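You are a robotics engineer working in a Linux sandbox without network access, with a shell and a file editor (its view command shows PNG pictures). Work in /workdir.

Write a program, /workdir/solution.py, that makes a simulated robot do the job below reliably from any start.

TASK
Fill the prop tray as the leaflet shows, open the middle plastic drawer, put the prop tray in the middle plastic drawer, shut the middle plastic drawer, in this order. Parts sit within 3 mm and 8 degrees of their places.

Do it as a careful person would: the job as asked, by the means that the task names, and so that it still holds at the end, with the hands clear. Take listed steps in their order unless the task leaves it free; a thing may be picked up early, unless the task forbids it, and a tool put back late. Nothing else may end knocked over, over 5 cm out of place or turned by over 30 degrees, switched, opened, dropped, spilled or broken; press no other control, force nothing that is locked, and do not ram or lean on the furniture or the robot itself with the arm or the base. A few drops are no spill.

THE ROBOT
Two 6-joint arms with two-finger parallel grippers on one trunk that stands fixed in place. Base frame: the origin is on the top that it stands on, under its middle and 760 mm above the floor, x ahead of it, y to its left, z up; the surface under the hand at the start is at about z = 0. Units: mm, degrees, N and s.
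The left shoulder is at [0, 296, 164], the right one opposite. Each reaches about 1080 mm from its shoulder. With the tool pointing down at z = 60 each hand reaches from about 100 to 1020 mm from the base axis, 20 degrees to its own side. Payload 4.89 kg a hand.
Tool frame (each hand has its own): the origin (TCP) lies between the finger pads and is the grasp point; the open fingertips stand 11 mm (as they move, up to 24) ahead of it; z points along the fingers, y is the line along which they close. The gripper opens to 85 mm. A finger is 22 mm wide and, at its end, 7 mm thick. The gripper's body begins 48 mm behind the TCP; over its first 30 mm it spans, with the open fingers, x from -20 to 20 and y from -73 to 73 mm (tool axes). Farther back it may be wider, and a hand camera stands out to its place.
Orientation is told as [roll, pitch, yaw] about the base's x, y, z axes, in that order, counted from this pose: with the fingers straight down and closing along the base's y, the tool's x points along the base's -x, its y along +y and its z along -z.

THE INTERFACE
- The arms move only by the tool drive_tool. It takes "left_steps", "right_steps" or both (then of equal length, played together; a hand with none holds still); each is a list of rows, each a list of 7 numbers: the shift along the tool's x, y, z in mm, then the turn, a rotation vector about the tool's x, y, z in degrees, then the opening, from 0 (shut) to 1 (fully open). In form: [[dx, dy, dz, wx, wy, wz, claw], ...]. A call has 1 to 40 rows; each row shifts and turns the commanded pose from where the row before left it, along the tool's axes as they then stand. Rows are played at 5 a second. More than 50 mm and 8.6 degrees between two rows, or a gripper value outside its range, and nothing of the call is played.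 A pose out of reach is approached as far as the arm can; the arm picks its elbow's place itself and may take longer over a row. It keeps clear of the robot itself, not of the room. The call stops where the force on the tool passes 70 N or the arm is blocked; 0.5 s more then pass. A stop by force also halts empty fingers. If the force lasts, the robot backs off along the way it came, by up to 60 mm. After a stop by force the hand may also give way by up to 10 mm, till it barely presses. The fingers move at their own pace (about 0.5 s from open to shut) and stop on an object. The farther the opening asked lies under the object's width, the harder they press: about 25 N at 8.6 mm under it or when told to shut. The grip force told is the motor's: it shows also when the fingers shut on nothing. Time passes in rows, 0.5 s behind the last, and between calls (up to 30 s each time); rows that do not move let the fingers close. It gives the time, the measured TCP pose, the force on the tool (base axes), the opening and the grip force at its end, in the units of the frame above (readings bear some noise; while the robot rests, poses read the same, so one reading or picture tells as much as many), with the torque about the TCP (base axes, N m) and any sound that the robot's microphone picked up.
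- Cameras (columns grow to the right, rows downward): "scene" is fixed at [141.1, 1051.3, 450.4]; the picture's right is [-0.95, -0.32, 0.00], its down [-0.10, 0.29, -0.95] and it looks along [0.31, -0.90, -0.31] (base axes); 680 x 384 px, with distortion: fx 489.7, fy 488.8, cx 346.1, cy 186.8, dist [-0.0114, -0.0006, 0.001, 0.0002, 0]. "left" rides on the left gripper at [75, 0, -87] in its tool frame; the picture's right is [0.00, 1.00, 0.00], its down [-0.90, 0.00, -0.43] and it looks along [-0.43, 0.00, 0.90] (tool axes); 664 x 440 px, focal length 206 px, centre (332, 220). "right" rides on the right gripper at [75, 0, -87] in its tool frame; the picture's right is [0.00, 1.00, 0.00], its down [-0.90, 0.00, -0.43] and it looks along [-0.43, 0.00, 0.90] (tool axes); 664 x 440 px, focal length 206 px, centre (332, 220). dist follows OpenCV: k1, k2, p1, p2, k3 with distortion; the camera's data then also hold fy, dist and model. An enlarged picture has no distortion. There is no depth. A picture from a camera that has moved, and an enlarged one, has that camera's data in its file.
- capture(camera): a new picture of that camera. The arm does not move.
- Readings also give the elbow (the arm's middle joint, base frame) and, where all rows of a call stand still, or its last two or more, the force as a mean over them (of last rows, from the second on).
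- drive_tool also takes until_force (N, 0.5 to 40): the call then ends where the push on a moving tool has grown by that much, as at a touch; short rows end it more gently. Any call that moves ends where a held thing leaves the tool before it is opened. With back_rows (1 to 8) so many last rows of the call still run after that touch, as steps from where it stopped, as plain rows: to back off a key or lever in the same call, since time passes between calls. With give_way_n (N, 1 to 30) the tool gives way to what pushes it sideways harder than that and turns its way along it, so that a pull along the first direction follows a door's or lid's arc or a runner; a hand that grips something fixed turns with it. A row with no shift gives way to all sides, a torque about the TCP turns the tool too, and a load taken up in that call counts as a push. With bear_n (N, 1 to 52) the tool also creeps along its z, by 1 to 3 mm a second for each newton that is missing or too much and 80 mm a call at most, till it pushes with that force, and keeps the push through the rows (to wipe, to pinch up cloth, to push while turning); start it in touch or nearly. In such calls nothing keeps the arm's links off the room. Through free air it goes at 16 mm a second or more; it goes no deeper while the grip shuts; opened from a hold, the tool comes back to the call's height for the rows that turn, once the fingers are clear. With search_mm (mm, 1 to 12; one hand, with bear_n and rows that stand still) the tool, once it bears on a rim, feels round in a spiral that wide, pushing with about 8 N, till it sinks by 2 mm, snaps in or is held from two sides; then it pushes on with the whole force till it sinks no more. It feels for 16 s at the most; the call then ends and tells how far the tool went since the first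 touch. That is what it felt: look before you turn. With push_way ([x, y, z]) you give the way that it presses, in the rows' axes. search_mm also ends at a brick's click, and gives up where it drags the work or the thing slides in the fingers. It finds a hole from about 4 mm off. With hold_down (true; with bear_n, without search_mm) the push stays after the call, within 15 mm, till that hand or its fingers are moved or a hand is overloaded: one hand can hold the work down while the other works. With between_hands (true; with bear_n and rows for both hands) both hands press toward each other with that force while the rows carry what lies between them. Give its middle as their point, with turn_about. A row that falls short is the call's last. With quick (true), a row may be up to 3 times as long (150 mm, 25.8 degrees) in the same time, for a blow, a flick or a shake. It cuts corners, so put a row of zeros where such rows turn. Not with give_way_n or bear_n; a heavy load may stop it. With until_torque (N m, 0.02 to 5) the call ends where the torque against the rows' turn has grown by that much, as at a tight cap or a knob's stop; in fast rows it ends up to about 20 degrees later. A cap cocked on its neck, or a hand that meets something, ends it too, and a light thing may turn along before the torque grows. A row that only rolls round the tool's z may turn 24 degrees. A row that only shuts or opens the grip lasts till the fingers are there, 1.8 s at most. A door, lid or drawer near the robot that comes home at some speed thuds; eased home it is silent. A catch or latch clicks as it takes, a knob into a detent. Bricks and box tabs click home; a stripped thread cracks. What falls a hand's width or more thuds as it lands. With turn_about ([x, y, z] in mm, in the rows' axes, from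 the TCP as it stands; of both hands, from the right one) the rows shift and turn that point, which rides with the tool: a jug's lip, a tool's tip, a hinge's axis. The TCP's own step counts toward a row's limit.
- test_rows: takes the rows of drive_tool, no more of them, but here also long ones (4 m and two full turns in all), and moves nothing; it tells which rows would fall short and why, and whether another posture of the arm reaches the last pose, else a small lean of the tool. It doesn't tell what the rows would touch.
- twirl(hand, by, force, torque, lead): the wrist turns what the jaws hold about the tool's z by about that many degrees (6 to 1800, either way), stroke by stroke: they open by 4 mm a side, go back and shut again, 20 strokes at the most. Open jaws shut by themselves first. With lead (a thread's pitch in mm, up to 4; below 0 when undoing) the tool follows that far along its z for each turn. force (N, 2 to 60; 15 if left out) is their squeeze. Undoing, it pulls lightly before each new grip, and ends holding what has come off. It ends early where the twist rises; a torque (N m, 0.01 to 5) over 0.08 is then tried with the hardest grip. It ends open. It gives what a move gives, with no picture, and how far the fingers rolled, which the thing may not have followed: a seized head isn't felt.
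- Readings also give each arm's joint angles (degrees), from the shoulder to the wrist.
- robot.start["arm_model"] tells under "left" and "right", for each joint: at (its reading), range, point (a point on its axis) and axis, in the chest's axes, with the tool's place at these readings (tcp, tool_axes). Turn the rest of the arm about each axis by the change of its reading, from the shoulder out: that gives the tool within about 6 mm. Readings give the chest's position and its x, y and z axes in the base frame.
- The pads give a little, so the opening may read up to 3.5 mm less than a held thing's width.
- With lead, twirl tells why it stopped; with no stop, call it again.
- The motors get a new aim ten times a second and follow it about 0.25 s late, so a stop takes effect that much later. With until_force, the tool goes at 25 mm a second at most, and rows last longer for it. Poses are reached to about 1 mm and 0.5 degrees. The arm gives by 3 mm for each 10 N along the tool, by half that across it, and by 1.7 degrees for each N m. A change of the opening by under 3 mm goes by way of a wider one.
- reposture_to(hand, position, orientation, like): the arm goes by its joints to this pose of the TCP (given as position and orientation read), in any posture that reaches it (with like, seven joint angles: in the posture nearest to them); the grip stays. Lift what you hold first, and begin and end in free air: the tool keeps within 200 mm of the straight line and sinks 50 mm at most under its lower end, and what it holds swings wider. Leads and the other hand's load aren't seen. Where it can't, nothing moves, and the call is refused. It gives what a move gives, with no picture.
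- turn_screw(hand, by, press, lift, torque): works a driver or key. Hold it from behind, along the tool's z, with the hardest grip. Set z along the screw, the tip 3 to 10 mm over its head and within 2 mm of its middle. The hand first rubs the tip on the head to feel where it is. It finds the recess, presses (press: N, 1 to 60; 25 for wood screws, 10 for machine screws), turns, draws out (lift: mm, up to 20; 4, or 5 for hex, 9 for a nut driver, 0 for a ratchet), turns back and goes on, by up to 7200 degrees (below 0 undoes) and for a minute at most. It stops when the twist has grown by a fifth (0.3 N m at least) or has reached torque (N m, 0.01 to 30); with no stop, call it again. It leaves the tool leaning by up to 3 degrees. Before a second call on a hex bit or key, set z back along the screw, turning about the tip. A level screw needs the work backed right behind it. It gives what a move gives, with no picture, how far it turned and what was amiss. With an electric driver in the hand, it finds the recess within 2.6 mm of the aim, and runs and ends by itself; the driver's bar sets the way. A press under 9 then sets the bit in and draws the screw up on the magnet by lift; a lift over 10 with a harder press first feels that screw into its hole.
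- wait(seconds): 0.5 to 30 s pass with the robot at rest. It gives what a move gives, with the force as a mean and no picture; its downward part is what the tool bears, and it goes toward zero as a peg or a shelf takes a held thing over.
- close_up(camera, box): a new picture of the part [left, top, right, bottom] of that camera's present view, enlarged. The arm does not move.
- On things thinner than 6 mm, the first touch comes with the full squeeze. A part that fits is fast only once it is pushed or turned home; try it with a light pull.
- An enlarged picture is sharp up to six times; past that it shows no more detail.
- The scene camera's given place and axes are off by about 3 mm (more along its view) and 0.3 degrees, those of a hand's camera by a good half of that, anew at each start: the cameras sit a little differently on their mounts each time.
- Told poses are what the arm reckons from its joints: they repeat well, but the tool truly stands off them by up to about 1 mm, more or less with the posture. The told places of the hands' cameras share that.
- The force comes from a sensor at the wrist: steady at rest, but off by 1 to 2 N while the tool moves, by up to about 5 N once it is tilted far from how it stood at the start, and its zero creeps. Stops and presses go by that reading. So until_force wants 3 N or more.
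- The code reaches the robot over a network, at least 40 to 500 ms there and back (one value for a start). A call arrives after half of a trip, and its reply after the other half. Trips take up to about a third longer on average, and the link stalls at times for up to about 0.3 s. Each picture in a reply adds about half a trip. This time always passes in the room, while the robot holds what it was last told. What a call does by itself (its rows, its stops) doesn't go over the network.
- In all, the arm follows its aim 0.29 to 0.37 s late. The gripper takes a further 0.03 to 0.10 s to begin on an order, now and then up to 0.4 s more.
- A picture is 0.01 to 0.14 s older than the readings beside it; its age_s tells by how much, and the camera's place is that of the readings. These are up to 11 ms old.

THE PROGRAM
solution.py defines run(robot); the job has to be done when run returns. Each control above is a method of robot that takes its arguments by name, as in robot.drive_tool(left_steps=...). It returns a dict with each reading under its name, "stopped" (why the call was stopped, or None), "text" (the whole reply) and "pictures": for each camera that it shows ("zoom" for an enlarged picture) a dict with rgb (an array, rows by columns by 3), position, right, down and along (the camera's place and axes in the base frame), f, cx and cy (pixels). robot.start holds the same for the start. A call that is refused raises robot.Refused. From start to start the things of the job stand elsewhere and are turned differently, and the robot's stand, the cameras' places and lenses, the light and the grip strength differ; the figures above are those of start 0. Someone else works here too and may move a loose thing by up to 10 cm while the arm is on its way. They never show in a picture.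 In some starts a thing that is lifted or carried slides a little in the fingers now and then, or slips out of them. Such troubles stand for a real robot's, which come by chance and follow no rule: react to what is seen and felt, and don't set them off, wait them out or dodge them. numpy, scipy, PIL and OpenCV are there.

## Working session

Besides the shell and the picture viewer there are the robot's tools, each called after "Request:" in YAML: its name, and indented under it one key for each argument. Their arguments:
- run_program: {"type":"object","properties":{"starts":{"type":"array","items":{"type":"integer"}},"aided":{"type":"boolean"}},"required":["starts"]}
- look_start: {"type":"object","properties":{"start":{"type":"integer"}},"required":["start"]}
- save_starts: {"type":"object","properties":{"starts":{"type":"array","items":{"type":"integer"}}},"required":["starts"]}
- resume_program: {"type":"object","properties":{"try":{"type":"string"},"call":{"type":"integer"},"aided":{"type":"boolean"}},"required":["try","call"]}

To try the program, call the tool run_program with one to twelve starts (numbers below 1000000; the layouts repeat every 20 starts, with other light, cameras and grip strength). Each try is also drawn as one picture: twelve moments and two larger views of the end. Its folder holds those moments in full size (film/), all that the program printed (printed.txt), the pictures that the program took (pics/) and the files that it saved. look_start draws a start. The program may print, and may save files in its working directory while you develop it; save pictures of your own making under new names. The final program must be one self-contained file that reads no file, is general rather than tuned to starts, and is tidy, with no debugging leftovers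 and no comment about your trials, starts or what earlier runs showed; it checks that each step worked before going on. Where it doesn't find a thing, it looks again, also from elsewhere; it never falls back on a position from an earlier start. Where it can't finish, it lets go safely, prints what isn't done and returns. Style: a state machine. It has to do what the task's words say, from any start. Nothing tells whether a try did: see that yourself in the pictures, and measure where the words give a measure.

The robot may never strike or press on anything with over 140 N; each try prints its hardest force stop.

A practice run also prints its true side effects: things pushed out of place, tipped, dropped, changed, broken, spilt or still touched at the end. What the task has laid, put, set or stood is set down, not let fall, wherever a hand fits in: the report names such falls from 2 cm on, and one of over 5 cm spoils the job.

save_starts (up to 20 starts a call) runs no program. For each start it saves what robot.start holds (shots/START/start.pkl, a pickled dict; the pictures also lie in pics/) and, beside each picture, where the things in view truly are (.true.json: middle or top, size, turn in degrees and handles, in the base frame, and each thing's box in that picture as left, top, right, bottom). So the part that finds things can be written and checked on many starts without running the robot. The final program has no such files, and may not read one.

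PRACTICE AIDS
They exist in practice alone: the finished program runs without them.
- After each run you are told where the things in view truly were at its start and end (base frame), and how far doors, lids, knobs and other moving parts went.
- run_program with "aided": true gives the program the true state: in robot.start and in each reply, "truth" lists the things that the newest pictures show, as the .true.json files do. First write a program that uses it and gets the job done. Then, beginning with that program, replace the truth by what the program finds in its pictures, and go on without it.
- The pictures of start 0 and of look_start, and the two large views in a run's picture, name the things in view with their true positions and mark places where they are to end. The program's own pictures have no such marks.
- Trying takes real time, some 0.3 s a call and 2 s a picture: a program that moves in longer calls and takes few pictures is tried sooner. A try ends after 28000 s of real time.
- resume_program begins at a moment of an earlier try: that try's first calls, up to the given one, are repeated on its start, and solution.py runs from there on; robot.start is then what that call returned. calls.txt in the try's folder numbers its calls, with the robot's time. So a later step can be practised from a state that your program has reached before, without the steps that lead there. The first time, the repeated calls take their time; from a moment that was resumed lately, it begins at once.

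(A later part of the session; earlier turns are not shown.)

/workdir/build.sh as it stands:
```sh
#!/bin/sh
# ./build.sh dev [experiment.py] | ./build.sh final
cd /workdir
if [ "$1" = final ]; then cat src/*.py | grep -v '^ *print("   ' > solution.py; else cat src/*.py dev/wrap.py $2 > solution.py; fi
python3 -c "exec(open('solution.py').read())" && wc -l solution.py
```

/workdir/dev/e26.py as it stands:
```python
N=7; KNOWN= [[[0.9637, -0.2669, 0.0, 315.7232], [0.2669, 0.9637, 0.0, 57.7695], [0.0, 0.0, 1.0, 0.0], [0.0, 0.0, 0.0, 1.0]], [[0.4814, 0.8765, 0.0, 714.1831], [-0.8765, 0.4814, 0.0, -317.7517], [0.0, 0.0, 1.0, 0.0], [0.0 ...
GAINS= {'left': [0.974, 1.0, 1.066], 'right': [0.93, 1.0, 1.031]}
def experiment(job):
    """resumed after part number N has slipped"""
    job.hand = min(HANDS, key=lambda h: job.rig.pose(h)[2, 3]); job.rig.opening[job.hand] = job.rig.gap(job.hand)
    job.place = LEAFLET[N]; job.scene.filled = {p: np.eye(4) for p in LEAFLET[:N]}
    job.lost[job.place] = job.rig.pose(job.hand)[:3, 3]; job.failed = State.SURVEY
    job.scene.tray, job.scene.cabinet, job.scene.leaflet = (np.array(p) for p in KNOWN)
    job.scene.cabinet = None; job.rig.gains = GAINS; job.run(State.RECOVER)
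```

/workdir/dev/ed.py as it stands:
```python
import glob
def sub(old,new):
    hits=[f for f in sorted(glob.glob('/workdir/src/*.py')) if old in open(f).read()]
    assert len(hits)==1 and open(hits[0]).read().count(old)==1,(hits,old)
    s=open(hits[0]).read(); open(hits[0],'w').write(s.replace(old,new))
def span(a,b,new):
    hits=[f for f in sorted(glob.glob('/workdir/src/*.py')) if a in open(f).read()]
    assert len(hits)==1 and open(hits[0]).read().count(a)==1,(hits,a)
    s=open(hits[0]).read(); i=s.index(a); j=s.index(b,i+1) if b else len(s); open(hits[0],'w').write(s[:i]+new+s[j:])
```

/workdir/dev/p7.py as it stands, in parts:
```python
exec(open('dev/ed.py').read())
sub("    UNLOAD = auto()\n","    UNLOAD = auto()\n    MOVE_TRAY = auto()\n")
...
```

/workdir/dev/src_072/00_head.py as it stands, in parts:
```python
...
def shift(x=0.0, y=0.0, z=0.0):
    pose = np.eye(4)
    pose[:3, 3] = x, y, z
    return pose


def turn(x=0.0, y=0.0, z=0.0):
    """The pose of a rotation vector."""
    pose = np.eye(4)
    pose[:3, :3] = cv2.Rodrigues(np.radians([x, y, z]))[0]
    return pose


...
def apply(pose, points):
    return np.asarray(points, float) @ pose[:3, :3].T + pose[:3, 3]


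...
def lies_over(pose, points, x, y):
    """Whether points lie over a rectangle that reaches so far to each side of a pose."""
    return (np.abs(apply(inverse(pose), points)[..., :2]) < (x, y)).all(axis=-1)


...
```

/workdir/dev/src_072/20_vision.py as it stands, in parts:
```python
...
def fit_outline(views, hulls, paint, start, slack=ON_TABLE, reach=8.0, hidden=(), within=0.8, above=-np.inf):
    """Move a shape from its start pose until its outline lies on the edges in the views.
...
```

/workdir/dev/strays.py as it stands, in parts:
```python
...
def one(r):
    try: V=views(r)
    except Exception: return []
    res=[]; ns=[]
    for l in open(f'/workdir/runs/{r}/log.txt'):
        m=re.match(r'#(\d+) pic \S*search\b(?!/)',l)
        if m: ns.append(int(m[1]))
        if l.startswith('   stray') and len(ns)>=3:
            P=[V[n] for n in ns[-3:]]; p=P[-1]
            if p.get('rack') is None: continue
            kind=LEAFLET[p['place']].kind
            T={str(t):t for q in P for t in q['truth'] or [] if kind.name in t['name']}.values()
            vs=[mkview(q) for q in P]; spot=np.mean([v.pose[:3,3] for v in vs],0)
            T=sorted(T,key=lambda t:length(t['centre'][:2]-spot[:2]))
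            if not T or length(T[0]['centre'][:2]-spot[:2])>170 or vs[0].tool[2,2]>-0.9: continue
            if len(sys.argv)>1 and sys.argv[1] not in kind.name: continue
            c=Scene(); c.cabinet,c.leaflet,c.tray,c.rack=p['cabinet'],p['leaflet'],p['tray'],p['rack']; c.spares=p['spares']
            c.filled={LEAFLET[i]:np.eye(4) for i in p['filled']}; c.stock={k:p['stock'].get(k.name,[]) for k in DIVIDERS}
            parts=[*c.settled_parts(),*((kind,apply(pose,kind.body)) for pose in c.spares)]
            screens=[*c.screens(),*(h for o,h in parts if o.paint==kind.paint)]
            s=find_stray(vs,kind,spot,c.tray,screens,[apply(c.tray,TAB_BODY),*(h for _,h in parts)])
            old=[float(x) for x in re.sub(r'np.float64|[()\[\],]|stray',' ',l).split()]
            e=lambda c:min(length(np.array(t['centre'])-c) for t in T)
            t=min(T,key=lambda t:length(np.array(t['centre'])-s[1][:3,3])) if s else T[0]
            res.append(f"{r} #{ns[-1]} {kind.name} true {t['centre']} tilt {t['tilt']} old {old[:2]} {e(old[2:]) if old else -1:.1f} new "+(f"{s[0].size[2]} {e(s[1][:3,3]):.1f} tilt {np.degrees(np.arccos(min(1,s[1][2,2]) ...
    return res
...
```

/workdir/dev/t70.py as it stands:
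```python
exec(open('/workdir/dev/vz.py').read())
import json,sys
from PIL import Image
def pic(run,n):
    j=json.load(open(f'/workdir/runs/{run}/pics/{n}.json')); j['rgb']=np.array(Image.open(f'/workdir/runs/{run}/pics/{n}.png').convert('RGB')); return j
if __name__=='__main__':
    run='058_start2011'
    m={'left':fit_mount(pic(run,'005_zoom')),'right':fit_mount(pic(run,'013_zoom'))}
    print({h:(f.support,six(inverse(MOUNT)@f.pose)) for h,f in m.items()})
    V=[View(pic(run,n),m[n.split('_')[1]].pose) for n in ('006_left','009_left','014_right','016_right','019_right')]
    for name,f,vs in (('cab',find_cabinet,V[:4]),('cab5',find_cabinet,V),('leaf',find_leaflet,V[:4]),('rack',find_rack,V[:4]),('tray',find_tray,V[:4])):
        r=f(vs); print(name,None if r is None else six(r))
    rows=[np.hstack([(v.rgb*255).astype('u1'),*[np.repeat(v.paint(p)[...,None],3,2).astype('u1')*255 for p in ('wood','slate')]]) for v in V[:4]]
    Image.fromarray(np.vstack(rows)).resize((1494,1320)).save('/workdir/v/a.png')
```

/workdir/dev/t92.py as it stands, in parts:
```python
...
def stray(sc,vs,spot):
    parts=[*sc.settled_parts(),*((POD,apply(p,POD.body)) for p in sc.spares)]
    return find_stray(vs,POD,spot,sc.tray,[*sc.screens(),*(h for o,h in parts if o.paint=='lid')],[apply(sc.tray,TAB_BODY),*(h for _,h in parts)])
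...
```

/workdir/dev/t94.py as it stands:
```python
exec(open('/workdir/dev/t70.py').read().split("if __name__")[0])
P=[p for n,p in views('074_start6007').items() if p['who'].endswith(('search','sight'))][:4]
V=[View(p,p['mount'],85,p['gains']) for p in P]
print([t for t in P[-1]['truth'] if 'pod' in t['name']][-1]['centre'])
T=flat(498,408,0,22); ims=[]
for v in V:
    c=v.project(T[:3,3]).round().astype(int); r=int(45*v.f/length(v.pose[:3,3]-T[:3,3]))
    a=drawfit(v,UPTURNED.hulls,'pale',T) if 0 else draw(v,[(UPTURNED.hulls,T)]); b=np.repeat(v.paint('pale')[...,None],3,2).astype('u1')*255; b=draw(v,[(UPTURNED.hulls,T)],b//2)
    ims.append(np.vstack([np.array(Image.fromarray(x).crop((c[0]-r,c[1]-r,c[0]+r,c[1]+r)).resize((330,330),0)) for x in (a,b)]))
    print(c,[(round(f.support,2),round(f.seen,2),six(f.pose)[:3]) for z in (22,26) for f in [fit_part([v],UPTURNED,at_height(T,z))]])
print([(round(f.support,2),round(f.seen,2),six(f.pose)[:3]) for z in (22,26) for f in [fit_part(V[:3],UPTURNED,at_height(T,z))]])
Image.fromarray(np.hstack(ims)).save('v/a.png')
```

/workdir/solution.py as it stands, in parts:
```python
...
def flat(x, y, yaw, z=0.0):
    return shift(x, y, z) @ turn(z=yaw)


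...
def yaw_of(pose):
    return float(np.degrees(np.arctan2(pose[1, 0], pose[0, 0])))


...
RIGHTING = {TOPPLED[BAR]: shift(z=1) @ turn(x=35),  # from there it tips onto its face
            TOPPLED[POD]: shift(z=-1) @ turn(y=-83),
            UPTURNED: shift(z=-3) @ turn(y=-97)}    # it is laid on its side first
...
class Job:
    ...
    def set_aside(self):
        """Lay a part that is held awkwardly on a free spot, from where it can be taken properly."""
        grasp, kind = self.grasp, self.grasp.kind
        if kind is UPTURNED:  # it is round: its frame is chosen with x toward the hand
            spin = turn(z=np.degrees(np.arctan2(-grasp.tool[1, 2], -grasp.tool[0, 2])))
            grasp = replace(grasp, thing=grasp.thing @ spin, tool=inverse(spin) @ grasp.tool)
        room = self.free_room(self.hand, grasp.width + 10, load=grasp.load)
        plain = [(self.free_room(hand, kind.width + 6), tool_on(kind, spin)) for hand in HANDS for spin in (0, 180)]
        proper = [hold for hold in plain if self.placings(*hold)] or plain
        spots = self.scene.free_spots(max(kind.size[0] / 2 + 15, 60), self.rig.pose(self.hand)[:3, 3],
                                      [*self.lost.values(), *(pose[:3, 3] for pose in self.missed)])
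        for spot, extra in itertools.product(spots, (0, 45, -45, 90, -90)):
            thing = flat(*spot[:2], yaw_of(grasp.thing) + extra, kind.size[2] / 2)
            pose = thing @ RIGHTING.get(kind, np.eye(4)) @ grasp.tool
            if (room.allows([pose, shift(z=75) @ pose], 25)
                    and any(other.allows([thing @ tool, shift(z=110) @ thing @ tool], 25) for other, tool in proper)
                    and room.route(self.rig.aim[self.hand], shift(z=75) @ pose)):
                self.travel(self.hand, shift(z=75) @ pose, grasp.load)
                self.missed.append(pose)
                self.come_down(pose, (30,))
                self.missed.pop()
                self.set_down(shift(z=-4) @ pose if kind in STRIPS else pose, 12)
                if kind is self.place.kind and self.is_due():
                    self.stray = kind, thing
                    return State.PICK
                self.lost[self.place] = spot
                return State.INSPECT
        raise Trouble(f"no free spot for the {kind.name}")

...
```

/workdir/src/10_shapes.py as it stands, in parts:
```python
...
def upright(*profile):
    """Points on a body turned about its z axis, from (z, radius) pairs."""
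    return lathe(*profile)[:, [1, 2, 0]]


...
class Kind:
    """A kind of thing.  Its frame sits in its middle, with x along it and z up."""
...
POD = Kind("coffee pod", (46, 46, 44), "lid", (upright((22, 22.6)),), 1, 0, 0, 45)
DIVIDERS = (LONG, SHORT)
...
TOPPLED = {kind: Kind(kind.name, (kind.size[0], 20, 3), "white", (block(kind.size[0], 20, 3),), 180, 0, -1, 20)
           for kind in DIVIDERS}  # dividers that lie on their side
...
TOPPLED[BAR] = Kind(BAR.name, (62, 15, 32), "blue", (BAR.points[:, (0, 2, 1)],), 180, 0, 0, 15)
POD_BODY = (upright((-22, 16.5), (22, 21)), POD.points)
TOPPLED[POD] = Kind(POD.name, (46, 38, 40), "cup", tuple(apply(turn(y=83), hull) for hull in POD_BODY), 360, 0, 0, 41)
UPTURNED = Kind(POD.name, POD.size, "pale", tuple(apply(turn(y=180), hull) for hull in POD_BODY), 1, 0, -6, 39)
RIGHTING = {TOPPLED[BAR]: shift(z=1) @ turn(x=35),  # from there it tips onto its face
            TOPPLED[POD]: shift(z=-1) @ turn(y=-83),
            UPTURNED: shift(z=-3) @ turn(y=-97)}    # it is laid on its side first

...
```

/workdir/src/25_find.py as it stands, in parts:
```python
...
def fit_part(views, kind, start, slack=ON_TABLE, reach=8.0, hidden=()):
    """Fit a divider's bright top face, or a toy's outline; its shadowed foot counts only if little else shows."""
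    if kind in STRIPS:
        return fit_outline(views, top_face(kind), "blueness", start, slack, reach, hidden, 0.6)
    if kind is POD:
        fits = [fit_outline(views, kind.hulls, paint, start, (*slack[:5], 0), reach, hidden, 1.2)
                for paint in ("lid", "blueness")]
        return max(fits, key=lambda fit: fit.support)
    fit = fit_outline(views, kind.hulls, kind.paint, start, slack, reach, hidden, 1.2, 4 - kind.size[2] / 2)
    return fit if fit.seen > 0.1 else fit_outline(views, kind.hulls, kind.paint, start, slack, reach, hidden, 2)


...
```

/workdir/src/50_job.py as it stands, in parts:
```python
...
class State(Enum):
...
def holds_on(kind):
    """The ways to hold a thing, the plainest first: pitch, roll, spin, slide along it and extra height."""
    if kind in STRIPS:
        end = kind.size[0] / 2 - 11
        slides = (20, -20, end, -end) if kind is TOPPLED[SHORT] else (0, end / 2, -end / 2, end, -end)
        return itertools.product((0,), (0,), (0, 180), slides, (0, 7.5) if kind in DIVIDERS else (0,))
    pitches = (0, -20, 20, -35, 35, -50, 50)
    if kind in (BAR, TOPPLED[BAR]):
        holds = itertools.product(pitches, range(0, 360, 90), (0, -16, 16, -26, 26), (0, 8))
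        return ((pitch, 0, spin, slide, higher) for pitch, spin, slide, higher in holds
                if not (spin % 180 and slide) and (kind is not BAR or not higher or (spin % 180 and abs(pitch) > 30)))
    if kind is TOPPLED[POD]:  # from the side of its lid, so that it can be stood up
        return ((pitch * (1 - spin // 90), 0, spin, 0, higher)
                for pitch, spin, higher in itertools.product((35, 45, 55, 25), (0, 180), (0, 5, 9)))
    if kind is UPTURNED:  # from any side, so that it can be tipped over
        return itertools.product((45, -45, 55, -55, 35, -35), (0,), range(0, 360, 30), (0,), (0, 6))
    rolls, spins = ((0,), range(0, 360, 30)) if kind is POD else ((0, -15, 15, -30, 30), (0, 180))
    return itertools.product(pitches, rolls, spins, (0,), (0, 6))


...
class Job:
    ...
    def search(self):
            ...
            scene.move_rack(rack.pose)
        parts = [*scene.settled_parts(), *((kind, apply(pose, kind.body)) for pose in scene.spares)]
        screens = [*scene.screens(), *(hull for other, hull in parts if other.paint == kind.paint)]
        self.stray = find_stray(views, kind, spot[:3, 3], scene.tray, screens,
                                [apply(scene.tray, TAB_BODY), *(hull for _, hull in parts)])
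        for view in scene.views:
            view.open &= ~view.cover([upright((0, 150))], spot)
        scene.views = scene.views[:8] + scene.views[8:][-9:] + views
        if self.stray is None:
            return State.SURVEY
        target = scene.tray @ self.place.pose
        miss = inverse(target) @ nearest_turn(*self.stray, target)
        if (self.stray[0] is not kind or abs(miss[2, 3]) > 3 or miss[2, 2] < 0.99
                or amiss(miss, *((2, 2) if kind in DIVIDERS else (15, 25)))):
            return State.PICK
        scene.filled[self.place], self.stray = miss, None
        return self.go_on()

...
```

View /workdir/v/a.png

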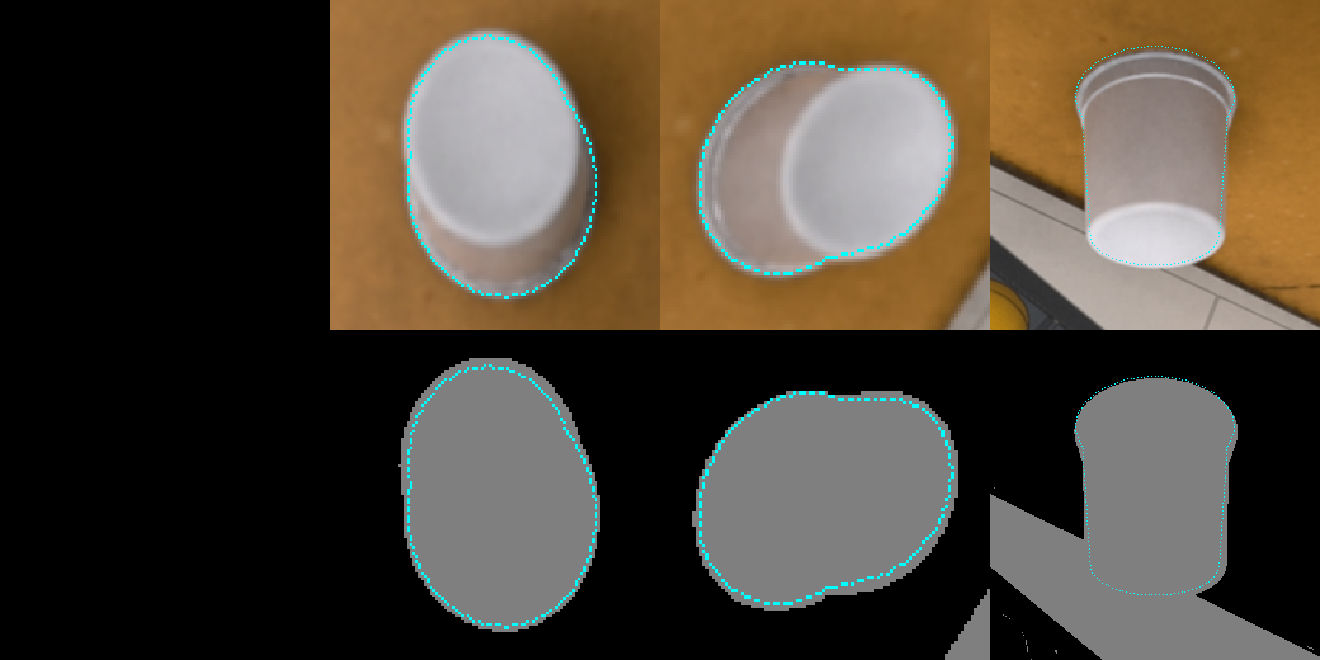

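```bash
cd /workdir && cat > /tmp/e.py <<'EOF'
exec(open('dev/ed.py').read())
sub('''POD_BODY = (upright((-22, 16.5), (22, 21)), POD.points)
TOPPLED[POD] = Kind(POD.name, (46, 38, 40), "cup", tuple(apply(turn(y=83), hull) for hull in POD_BODY), 360, 0, 0, 41)
UPTURNED = Kind(POD.name, POD.size, "pale", tuple(apply(turn(y=180), hull) for hull in POD_BODY), 1, 0, -6, 39)
''','''TOPPLED[POD] = Kind(POD.name, (46, 38, 40), "cup", tuple(
    apply(turn(y=83), hull) for hull in (upright((-22, 16.5), (22, 21)), POD.points)), 360, 0, 0, 41)
UPTURNED = Kind(POD.name, POD.size, "pale", (upright((-22, 21), (22, 17.4)), upright((-22, 22.8))), 1, 0, -6, 39)
''')
sub('''UPTURNED: shift(z=-3) @ turn(y=-97)}    # it is laid on its side first''','''UPTURNED: shift(z=1) @ turn(y=-83)}     # it is laid on its side first''')
sub('''    fit = fit_outline(views, kind.hulls, kind.paint, start, slack, reach, hidden, 1.2, 4 - kind.size[2] / 2)
''','''    foot = -np.inf if kind is UPTURNED else 4 - kind.size[2] / 2
    fit = fit_outline(views, kind.hulls, kind.paint, start, slack, reach, hidden, 1.2, foot)
''')
sub('(45, -45, 55, -55, 35, -35)','(35, -35, 45, -45, 55, -55)')
sub('''        if self.stray is None:
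            return State.SURVEY
''','''        if (self.stray and self.visits[State.SEARCH] % 8 == 0 and kind not in DIVIDERS and scene.stock.get(kind)
                and not lies_over(scene.tray, self.stray[1][:3, 3], 106, 88)):
            self.stray = None  # it cannot be got at, so a spare one has to do
        if self.stray is None:
            return State.SURVEY
''')
EOF
python3 /tmp/e.py; python3 dev/t94.py; ./build.sh dev dev/e26.py
```

```text
[498.0, 408.0, 22.0]
[473 -92] [(0.0, 0.0, array([498., 408.,  22.])), (0.0, 0.0, array([498., 408.,  26.]))]
[411 119] [(1.0, 1.0, array([498.17, 408.15,  22.  ])), (1.0, 1.0, array([498.76, 407.41,  26.  ]))]
[416 175] [(1.0, 1.0, array([498.04, 407.62,  22.  ])), (1.0, 1.0, array([496.89, 406.55,  26.  ]))]
[345 241] [(0.77, 1.0, array([498.58, 409.19,  22.  ])), (0.73, 1.0, array([496.05, 405.85,  26.  ]))]
[(1.0, 0.53, array([498.01, 407.77,  22.  ])), (0.76, 0.51, array([498.68, 407.44,  26.  ]))]
2219 solution.py
```

Request:
resume_program:
  try: "073_start6007"
  call: 205
  aided: true

```text
start 6007: the program ran to its end; ended at 814 s after 179 calls; force stops 0; side effects: none; picture: runs/075_start6007/film.png
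truly, at the start (base frame, mm): prop tray middle [313.0, 56.0, 28.0], turned 16.0 degrees; long divider middle [480.0, 65.0, 22.0], turned -90.0 degrees; long divider middle [525.0, 65.0, 22.0], turned -90.0 degrees; short divider middle [570.0, 65.0, 22.0], turned -90.0 degrees; toy carrot middle [330.0, -389.0, 20.0], turned -48.0 degrees; toy eggplant middle [249.0, -205.0, 16.0], turned 171.0 degrees; toy pepper middle [603.0, -158.0, 22.0], turned 144.0 degrees; toy lemon middle [321.0, -528.0, 25.0], turned 107.0 degrees; flat wooden bar middle [658.0, 125.0, 8.0], turned 45.0 degrees; coffee pod middle [497.0, -488.0, 22.0], turned 30.0 degrees; toy carrot middle [413.0, 462.0, 20.0], turned -176.0 degrees; toy eggplant middle [305.0, 203.0, 16.0], turned 1.0 degrees; toy lemon middle [297.0, 401.0, 25.0], turned -75.0 degrees; coffee pod middle [483.0, 391.0, 22.0], turned -165.0 degrees; middle plastic drawer middle [810.0, -465.0, 136.0], slid to 0.0 (shut 0.0, open 210.0); middle plastic drawer inside top [792.0, -421.0, 122.0], turned -157.0 degrees
truly, at the end (base frame, mm): prop tray middle [793.0, -421.0, 150.0], turned -157.0 degrees; long divider middle [821.0, -379.0, 136.0], turned 23.0 degrees; long divider middle [842.0, -432.0, 136.0], turned 23.0 degrees; short divider middle [724.0, -420.0, 136.0], turned 23.0 degrees; toy carrot middle [330.0, -389.0, 20.0], turned -48.0 degrees; toy eggplant middle [249.0, -205.0, 16.0], turned 171.0 degrees; toy pepper middle [854.0, -459.0, 149.0], turned -157.0 degrees; toy lemon middle [321.0, -528.0, 25.0], turned 107.0 degrees; flat wooden bar middle [734.0, -446.0, 134.0], turned -157.0 degrees; coffee pod middle [497.0, -488.0, 22.0], turned 30.0 degrees; toy carrot middle [809.0, -352.0,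 146.0], turned -155.0 degrees; toy eggplant middle [830.0, -406.0, 142.0], turned -157.0 degrees; toy lemon middle [713.0, -394.0, 152.0], turned 19.0 degrees; coffee pod middle [756.0, -499.0, 149.0], turned 92.0 degrees; middle plastic drawer middle [812.0, -467.0, 136.0], slid to -0.0 (shut 0.0, open 210.0); middle plastic drawer inside top [793.0, -423.0, 122.0], turned -157.0 degrees
truly, parts that move: middle plastic drawer slides from 0 (shut) to 210 (open) mm: 0 at the start, 0 to 201.8 on the way, -0 at the end
The job is done.
```

```bash
cd /workdir && grep -E "state|stray|grasp|sight|  set|sits (lemon|coffee)" runs/075_start6007/log.txt | grep -v "^#" | sed 's/np.float64//g' | cut -c1-170 | head -70; grep -o "('coffee pod', \[[^]]*\], [^)]*)" runs/075_start6007/log.txt | uniq
```

```text
   state RECOVER
   state SURVEY
   state INSPECT
   state SEARCH
   stray [(0.32, 44, (544.2), (484.9), (54.0)), (0.4, 40, (498.1), (405.4), (20.0)), (1.05, 44, (497.9), (407.8), (22.0))]
   state PICK
   grasp coffee pod left 137 False 59 [498. 408.  22.] [-5. -8. 14.]
   sight [-0.5   0.6  36.13  1.  ]
   state SET_ASIDE
   set [0.41 0.35 3.72]
   state INSPECT
   state SEARCH
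   stray [(0.06, 44, (294.5), (488.5), (22.0)), (0.92, 40, (446.8), (342.9), (20.0)), (0.32, 44, (449.7), (344.1), (34.0))]
   state PICK
   grasp coffee pod left 129 False 61 [447. 343.  20.] [10.  0. 20.]
   sight [-0.52 -0.59  2.72  0.8 ]
   state SET_ASIDE
   set [0.35 0.25 4.88]
   state INSPECT
   state SEARCH
   stray [(1.0, 44, (462.2), (256.1), (22.0)), (0.39, 40, (461.5), (257.2), (23.9)), (0.34, 44, (372.5), (141.3), (44.0))]
   state PICK
   grasp coffee pod left 2 True 65 [462. 256.  22.] [-0.  0. 22.]
   sight [0.39 0.42 0.   1.  ]
   state PLACE
   set [-0.04 -0.08  0.  ]
   state INSPECT
   sits coffee pod [ 0.25  0.02 -0.    1.  ]
   state PICK
   grasp lemon left 157 False 71 [299. 400.  26.] [ 0. -4. 15.]
   sight [ 1.89  1.98 -5.08  0.91]
   state SET_ASIDE
   set [ 0.1  -0.26  0.5 ]
   state PICK
   grasp lemon left 8 True 71 [385. 405.  26.] [-0.  0. 16.]
   sight [0.03 0.45 0.28 1.  ]
   state PLACE
   set [0.24 0.31 0.5 ]
   state INSPECT
   sits lemon [-0.41  1.46 -3.62  1.  ]
   sits coffee pod [0.29 0.05 0.   1.  ]
   state OPEN
   state STOW
   state INSPECT
   sits lemon [ 0.52  1.48 -3.78  1.  ]
   sits coffee pod [ 1.51  0.65 -0.    0.85]
   state SHUT
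   state WITHDRAW
('coffee pod', [497.0, -488.0, 22.0], 30.0, 0)
('coffee pod', [498.0, 408.0, 22.0], 90.0, 180)
('coffee pod', [447.0, 343.0, 20.0], -157.0, 83)
('coffee pod', [462.0, 257.0, 22.0], -111.0, 0)
('coffee pod', [352.0, 66.0, 138.0], -96.0, 1)
('coffee pod', [356.0, 128.0, 88.0], -96.0, 0)
('coffee pod', [356.0, 128.0, 26.0], -96.0, 0)
('coffee pod', [662.0, -284.0, 249.0], 92.0, 1)
('coffee pod', [675.0, -310.0, 149.0], 92.0, 0)
('coffee pod', [756.0, -499.0, 149.0], 92.0, 0)
```

```bash
cd /workdir && cat > /tmp/e.py <<'EOF'
exec(open('dev/ed.py').read())
sub('''        for spot, extra in itertools.product(spots, (0, 45, -45, 90, -90)):
            thing = flat(*spot[:2], yaw_of(grasp.thing) + extra, kind.size[2] / 2)
            pose = thing @ RIGHTING.get(kind, np.eye(4)) @ grasp.tool
''','''        tips = [RIGHTING[kind], np.eye(4)] if kind in RIGHTING else [np.eye(4)]
        for tip, spot, extra in itertools.product(tips, spots, (0, 45, -45, 90, -90)):
            thing = flat(*spot[:2], yaw_of(grasp.thing) + extra, kind.size[2] / 2)
            pose = thing @ tip @ grasp.tool
''')
EOF
python3 /tmp/e.py; ./build.sh final && awk 'length>120' solution.py; grep -c "print(" solution.py; diff dev/final_072.py solution.py; cp solution.py dev/final_076.py; rm -rf dev/src_076; cp -r src dev/src_076
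```

```text
2143 solution.py
2
173a174
> UPTURNED = Kind(POD.name, POD.size, "pale", (upright((-22, 21), (22, 17.4)), upright((-22, 22.8))), 1, 0, -6, 39)
175c176,177
<             TOPPLED[POD]: shift(z=-1) @ turn(y=-83)}
---
>             TOPPLED[POD]: shift(z=-1) @ turn(y=-83),
>             UPTURNED: shift(z=1) @ turn(y=-83)}     # it is laid on its side first
585c587,588
<     fit = fit_outline(views, kind.hulls, kind.paint, start, slack, reach, hidden, 1.2, 4 - kind.size[2] / 2)
---
>     foot = -np.inf if kind is UPTURNED else 4 - kind.size[2] / 2
>     fit = fit_outline(views, kind.hulls, kind.paint, start, slack, reach, hidden, 1.2, foot)
665c668,669
<     for form, floor in itertools.product({kind, TOPPLED.get(kind, kind)}, (0, TRAY_FLOOR, RACK_TOP, TRAY_RIM, 32)):
---
>     forms = [form for form in (kind, *TOPPLED.values(), UPTURNED) if form.name == kind.name]
>     for form, floor in itertools.product(forms, (0, TRAY_FLOOR, RACK_TOP, TRAY_RIM, 32)):
1207a1212,1213
>     if kind is UPTURNED:  # from any side, so that it can be tipped over
>         return itertools.product((35, -35, 45, -45, 55, -55), (0,), range(0, 360, 30), (0,), (0, 6))
1938a1945,1947
>         if (self.stray and self.visits[State.SEARCH] % 8 == 0 and kind not in DIVIDERS and scene.stock.get(kind)
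>                 and not lies_over(scene.tray, self.stray[1][:3, 3], 106, 88)):
>             self.stray = None  # it cannot be got at, so a spare one has to do
2095a2105,2107
>         if kind is UPTURNED:  # it is round: its frame is chosen with x toward the hand
>             spin = turn(z=np.degrees(np.arctan2(-grasp.tool[1, 2], -grasp.tool[0, 2])))
>             grasp = replace(grasp, thing=grasp.thing @ spin, tool=inverse(spin) @ grasp.tool)
2101c2113,2114
<         for spot, extra in itertools.product(spots, (0, 45, -45, 90, -90)):
---
>         tips = [RIGHTING[kind], np.eye(4)] if kind in RIGHTING else [np.eye(4)]
>         for tip, spot, extra in itertools.product(tips, spots, (0, 45, -45, 90, -90)):
2103c2116
<             pose = thing @ RIGHTING.get(kind, np.eye(4)) @ grasp.tool
---
>             pose = thing @ tip @ grasp.tool
```

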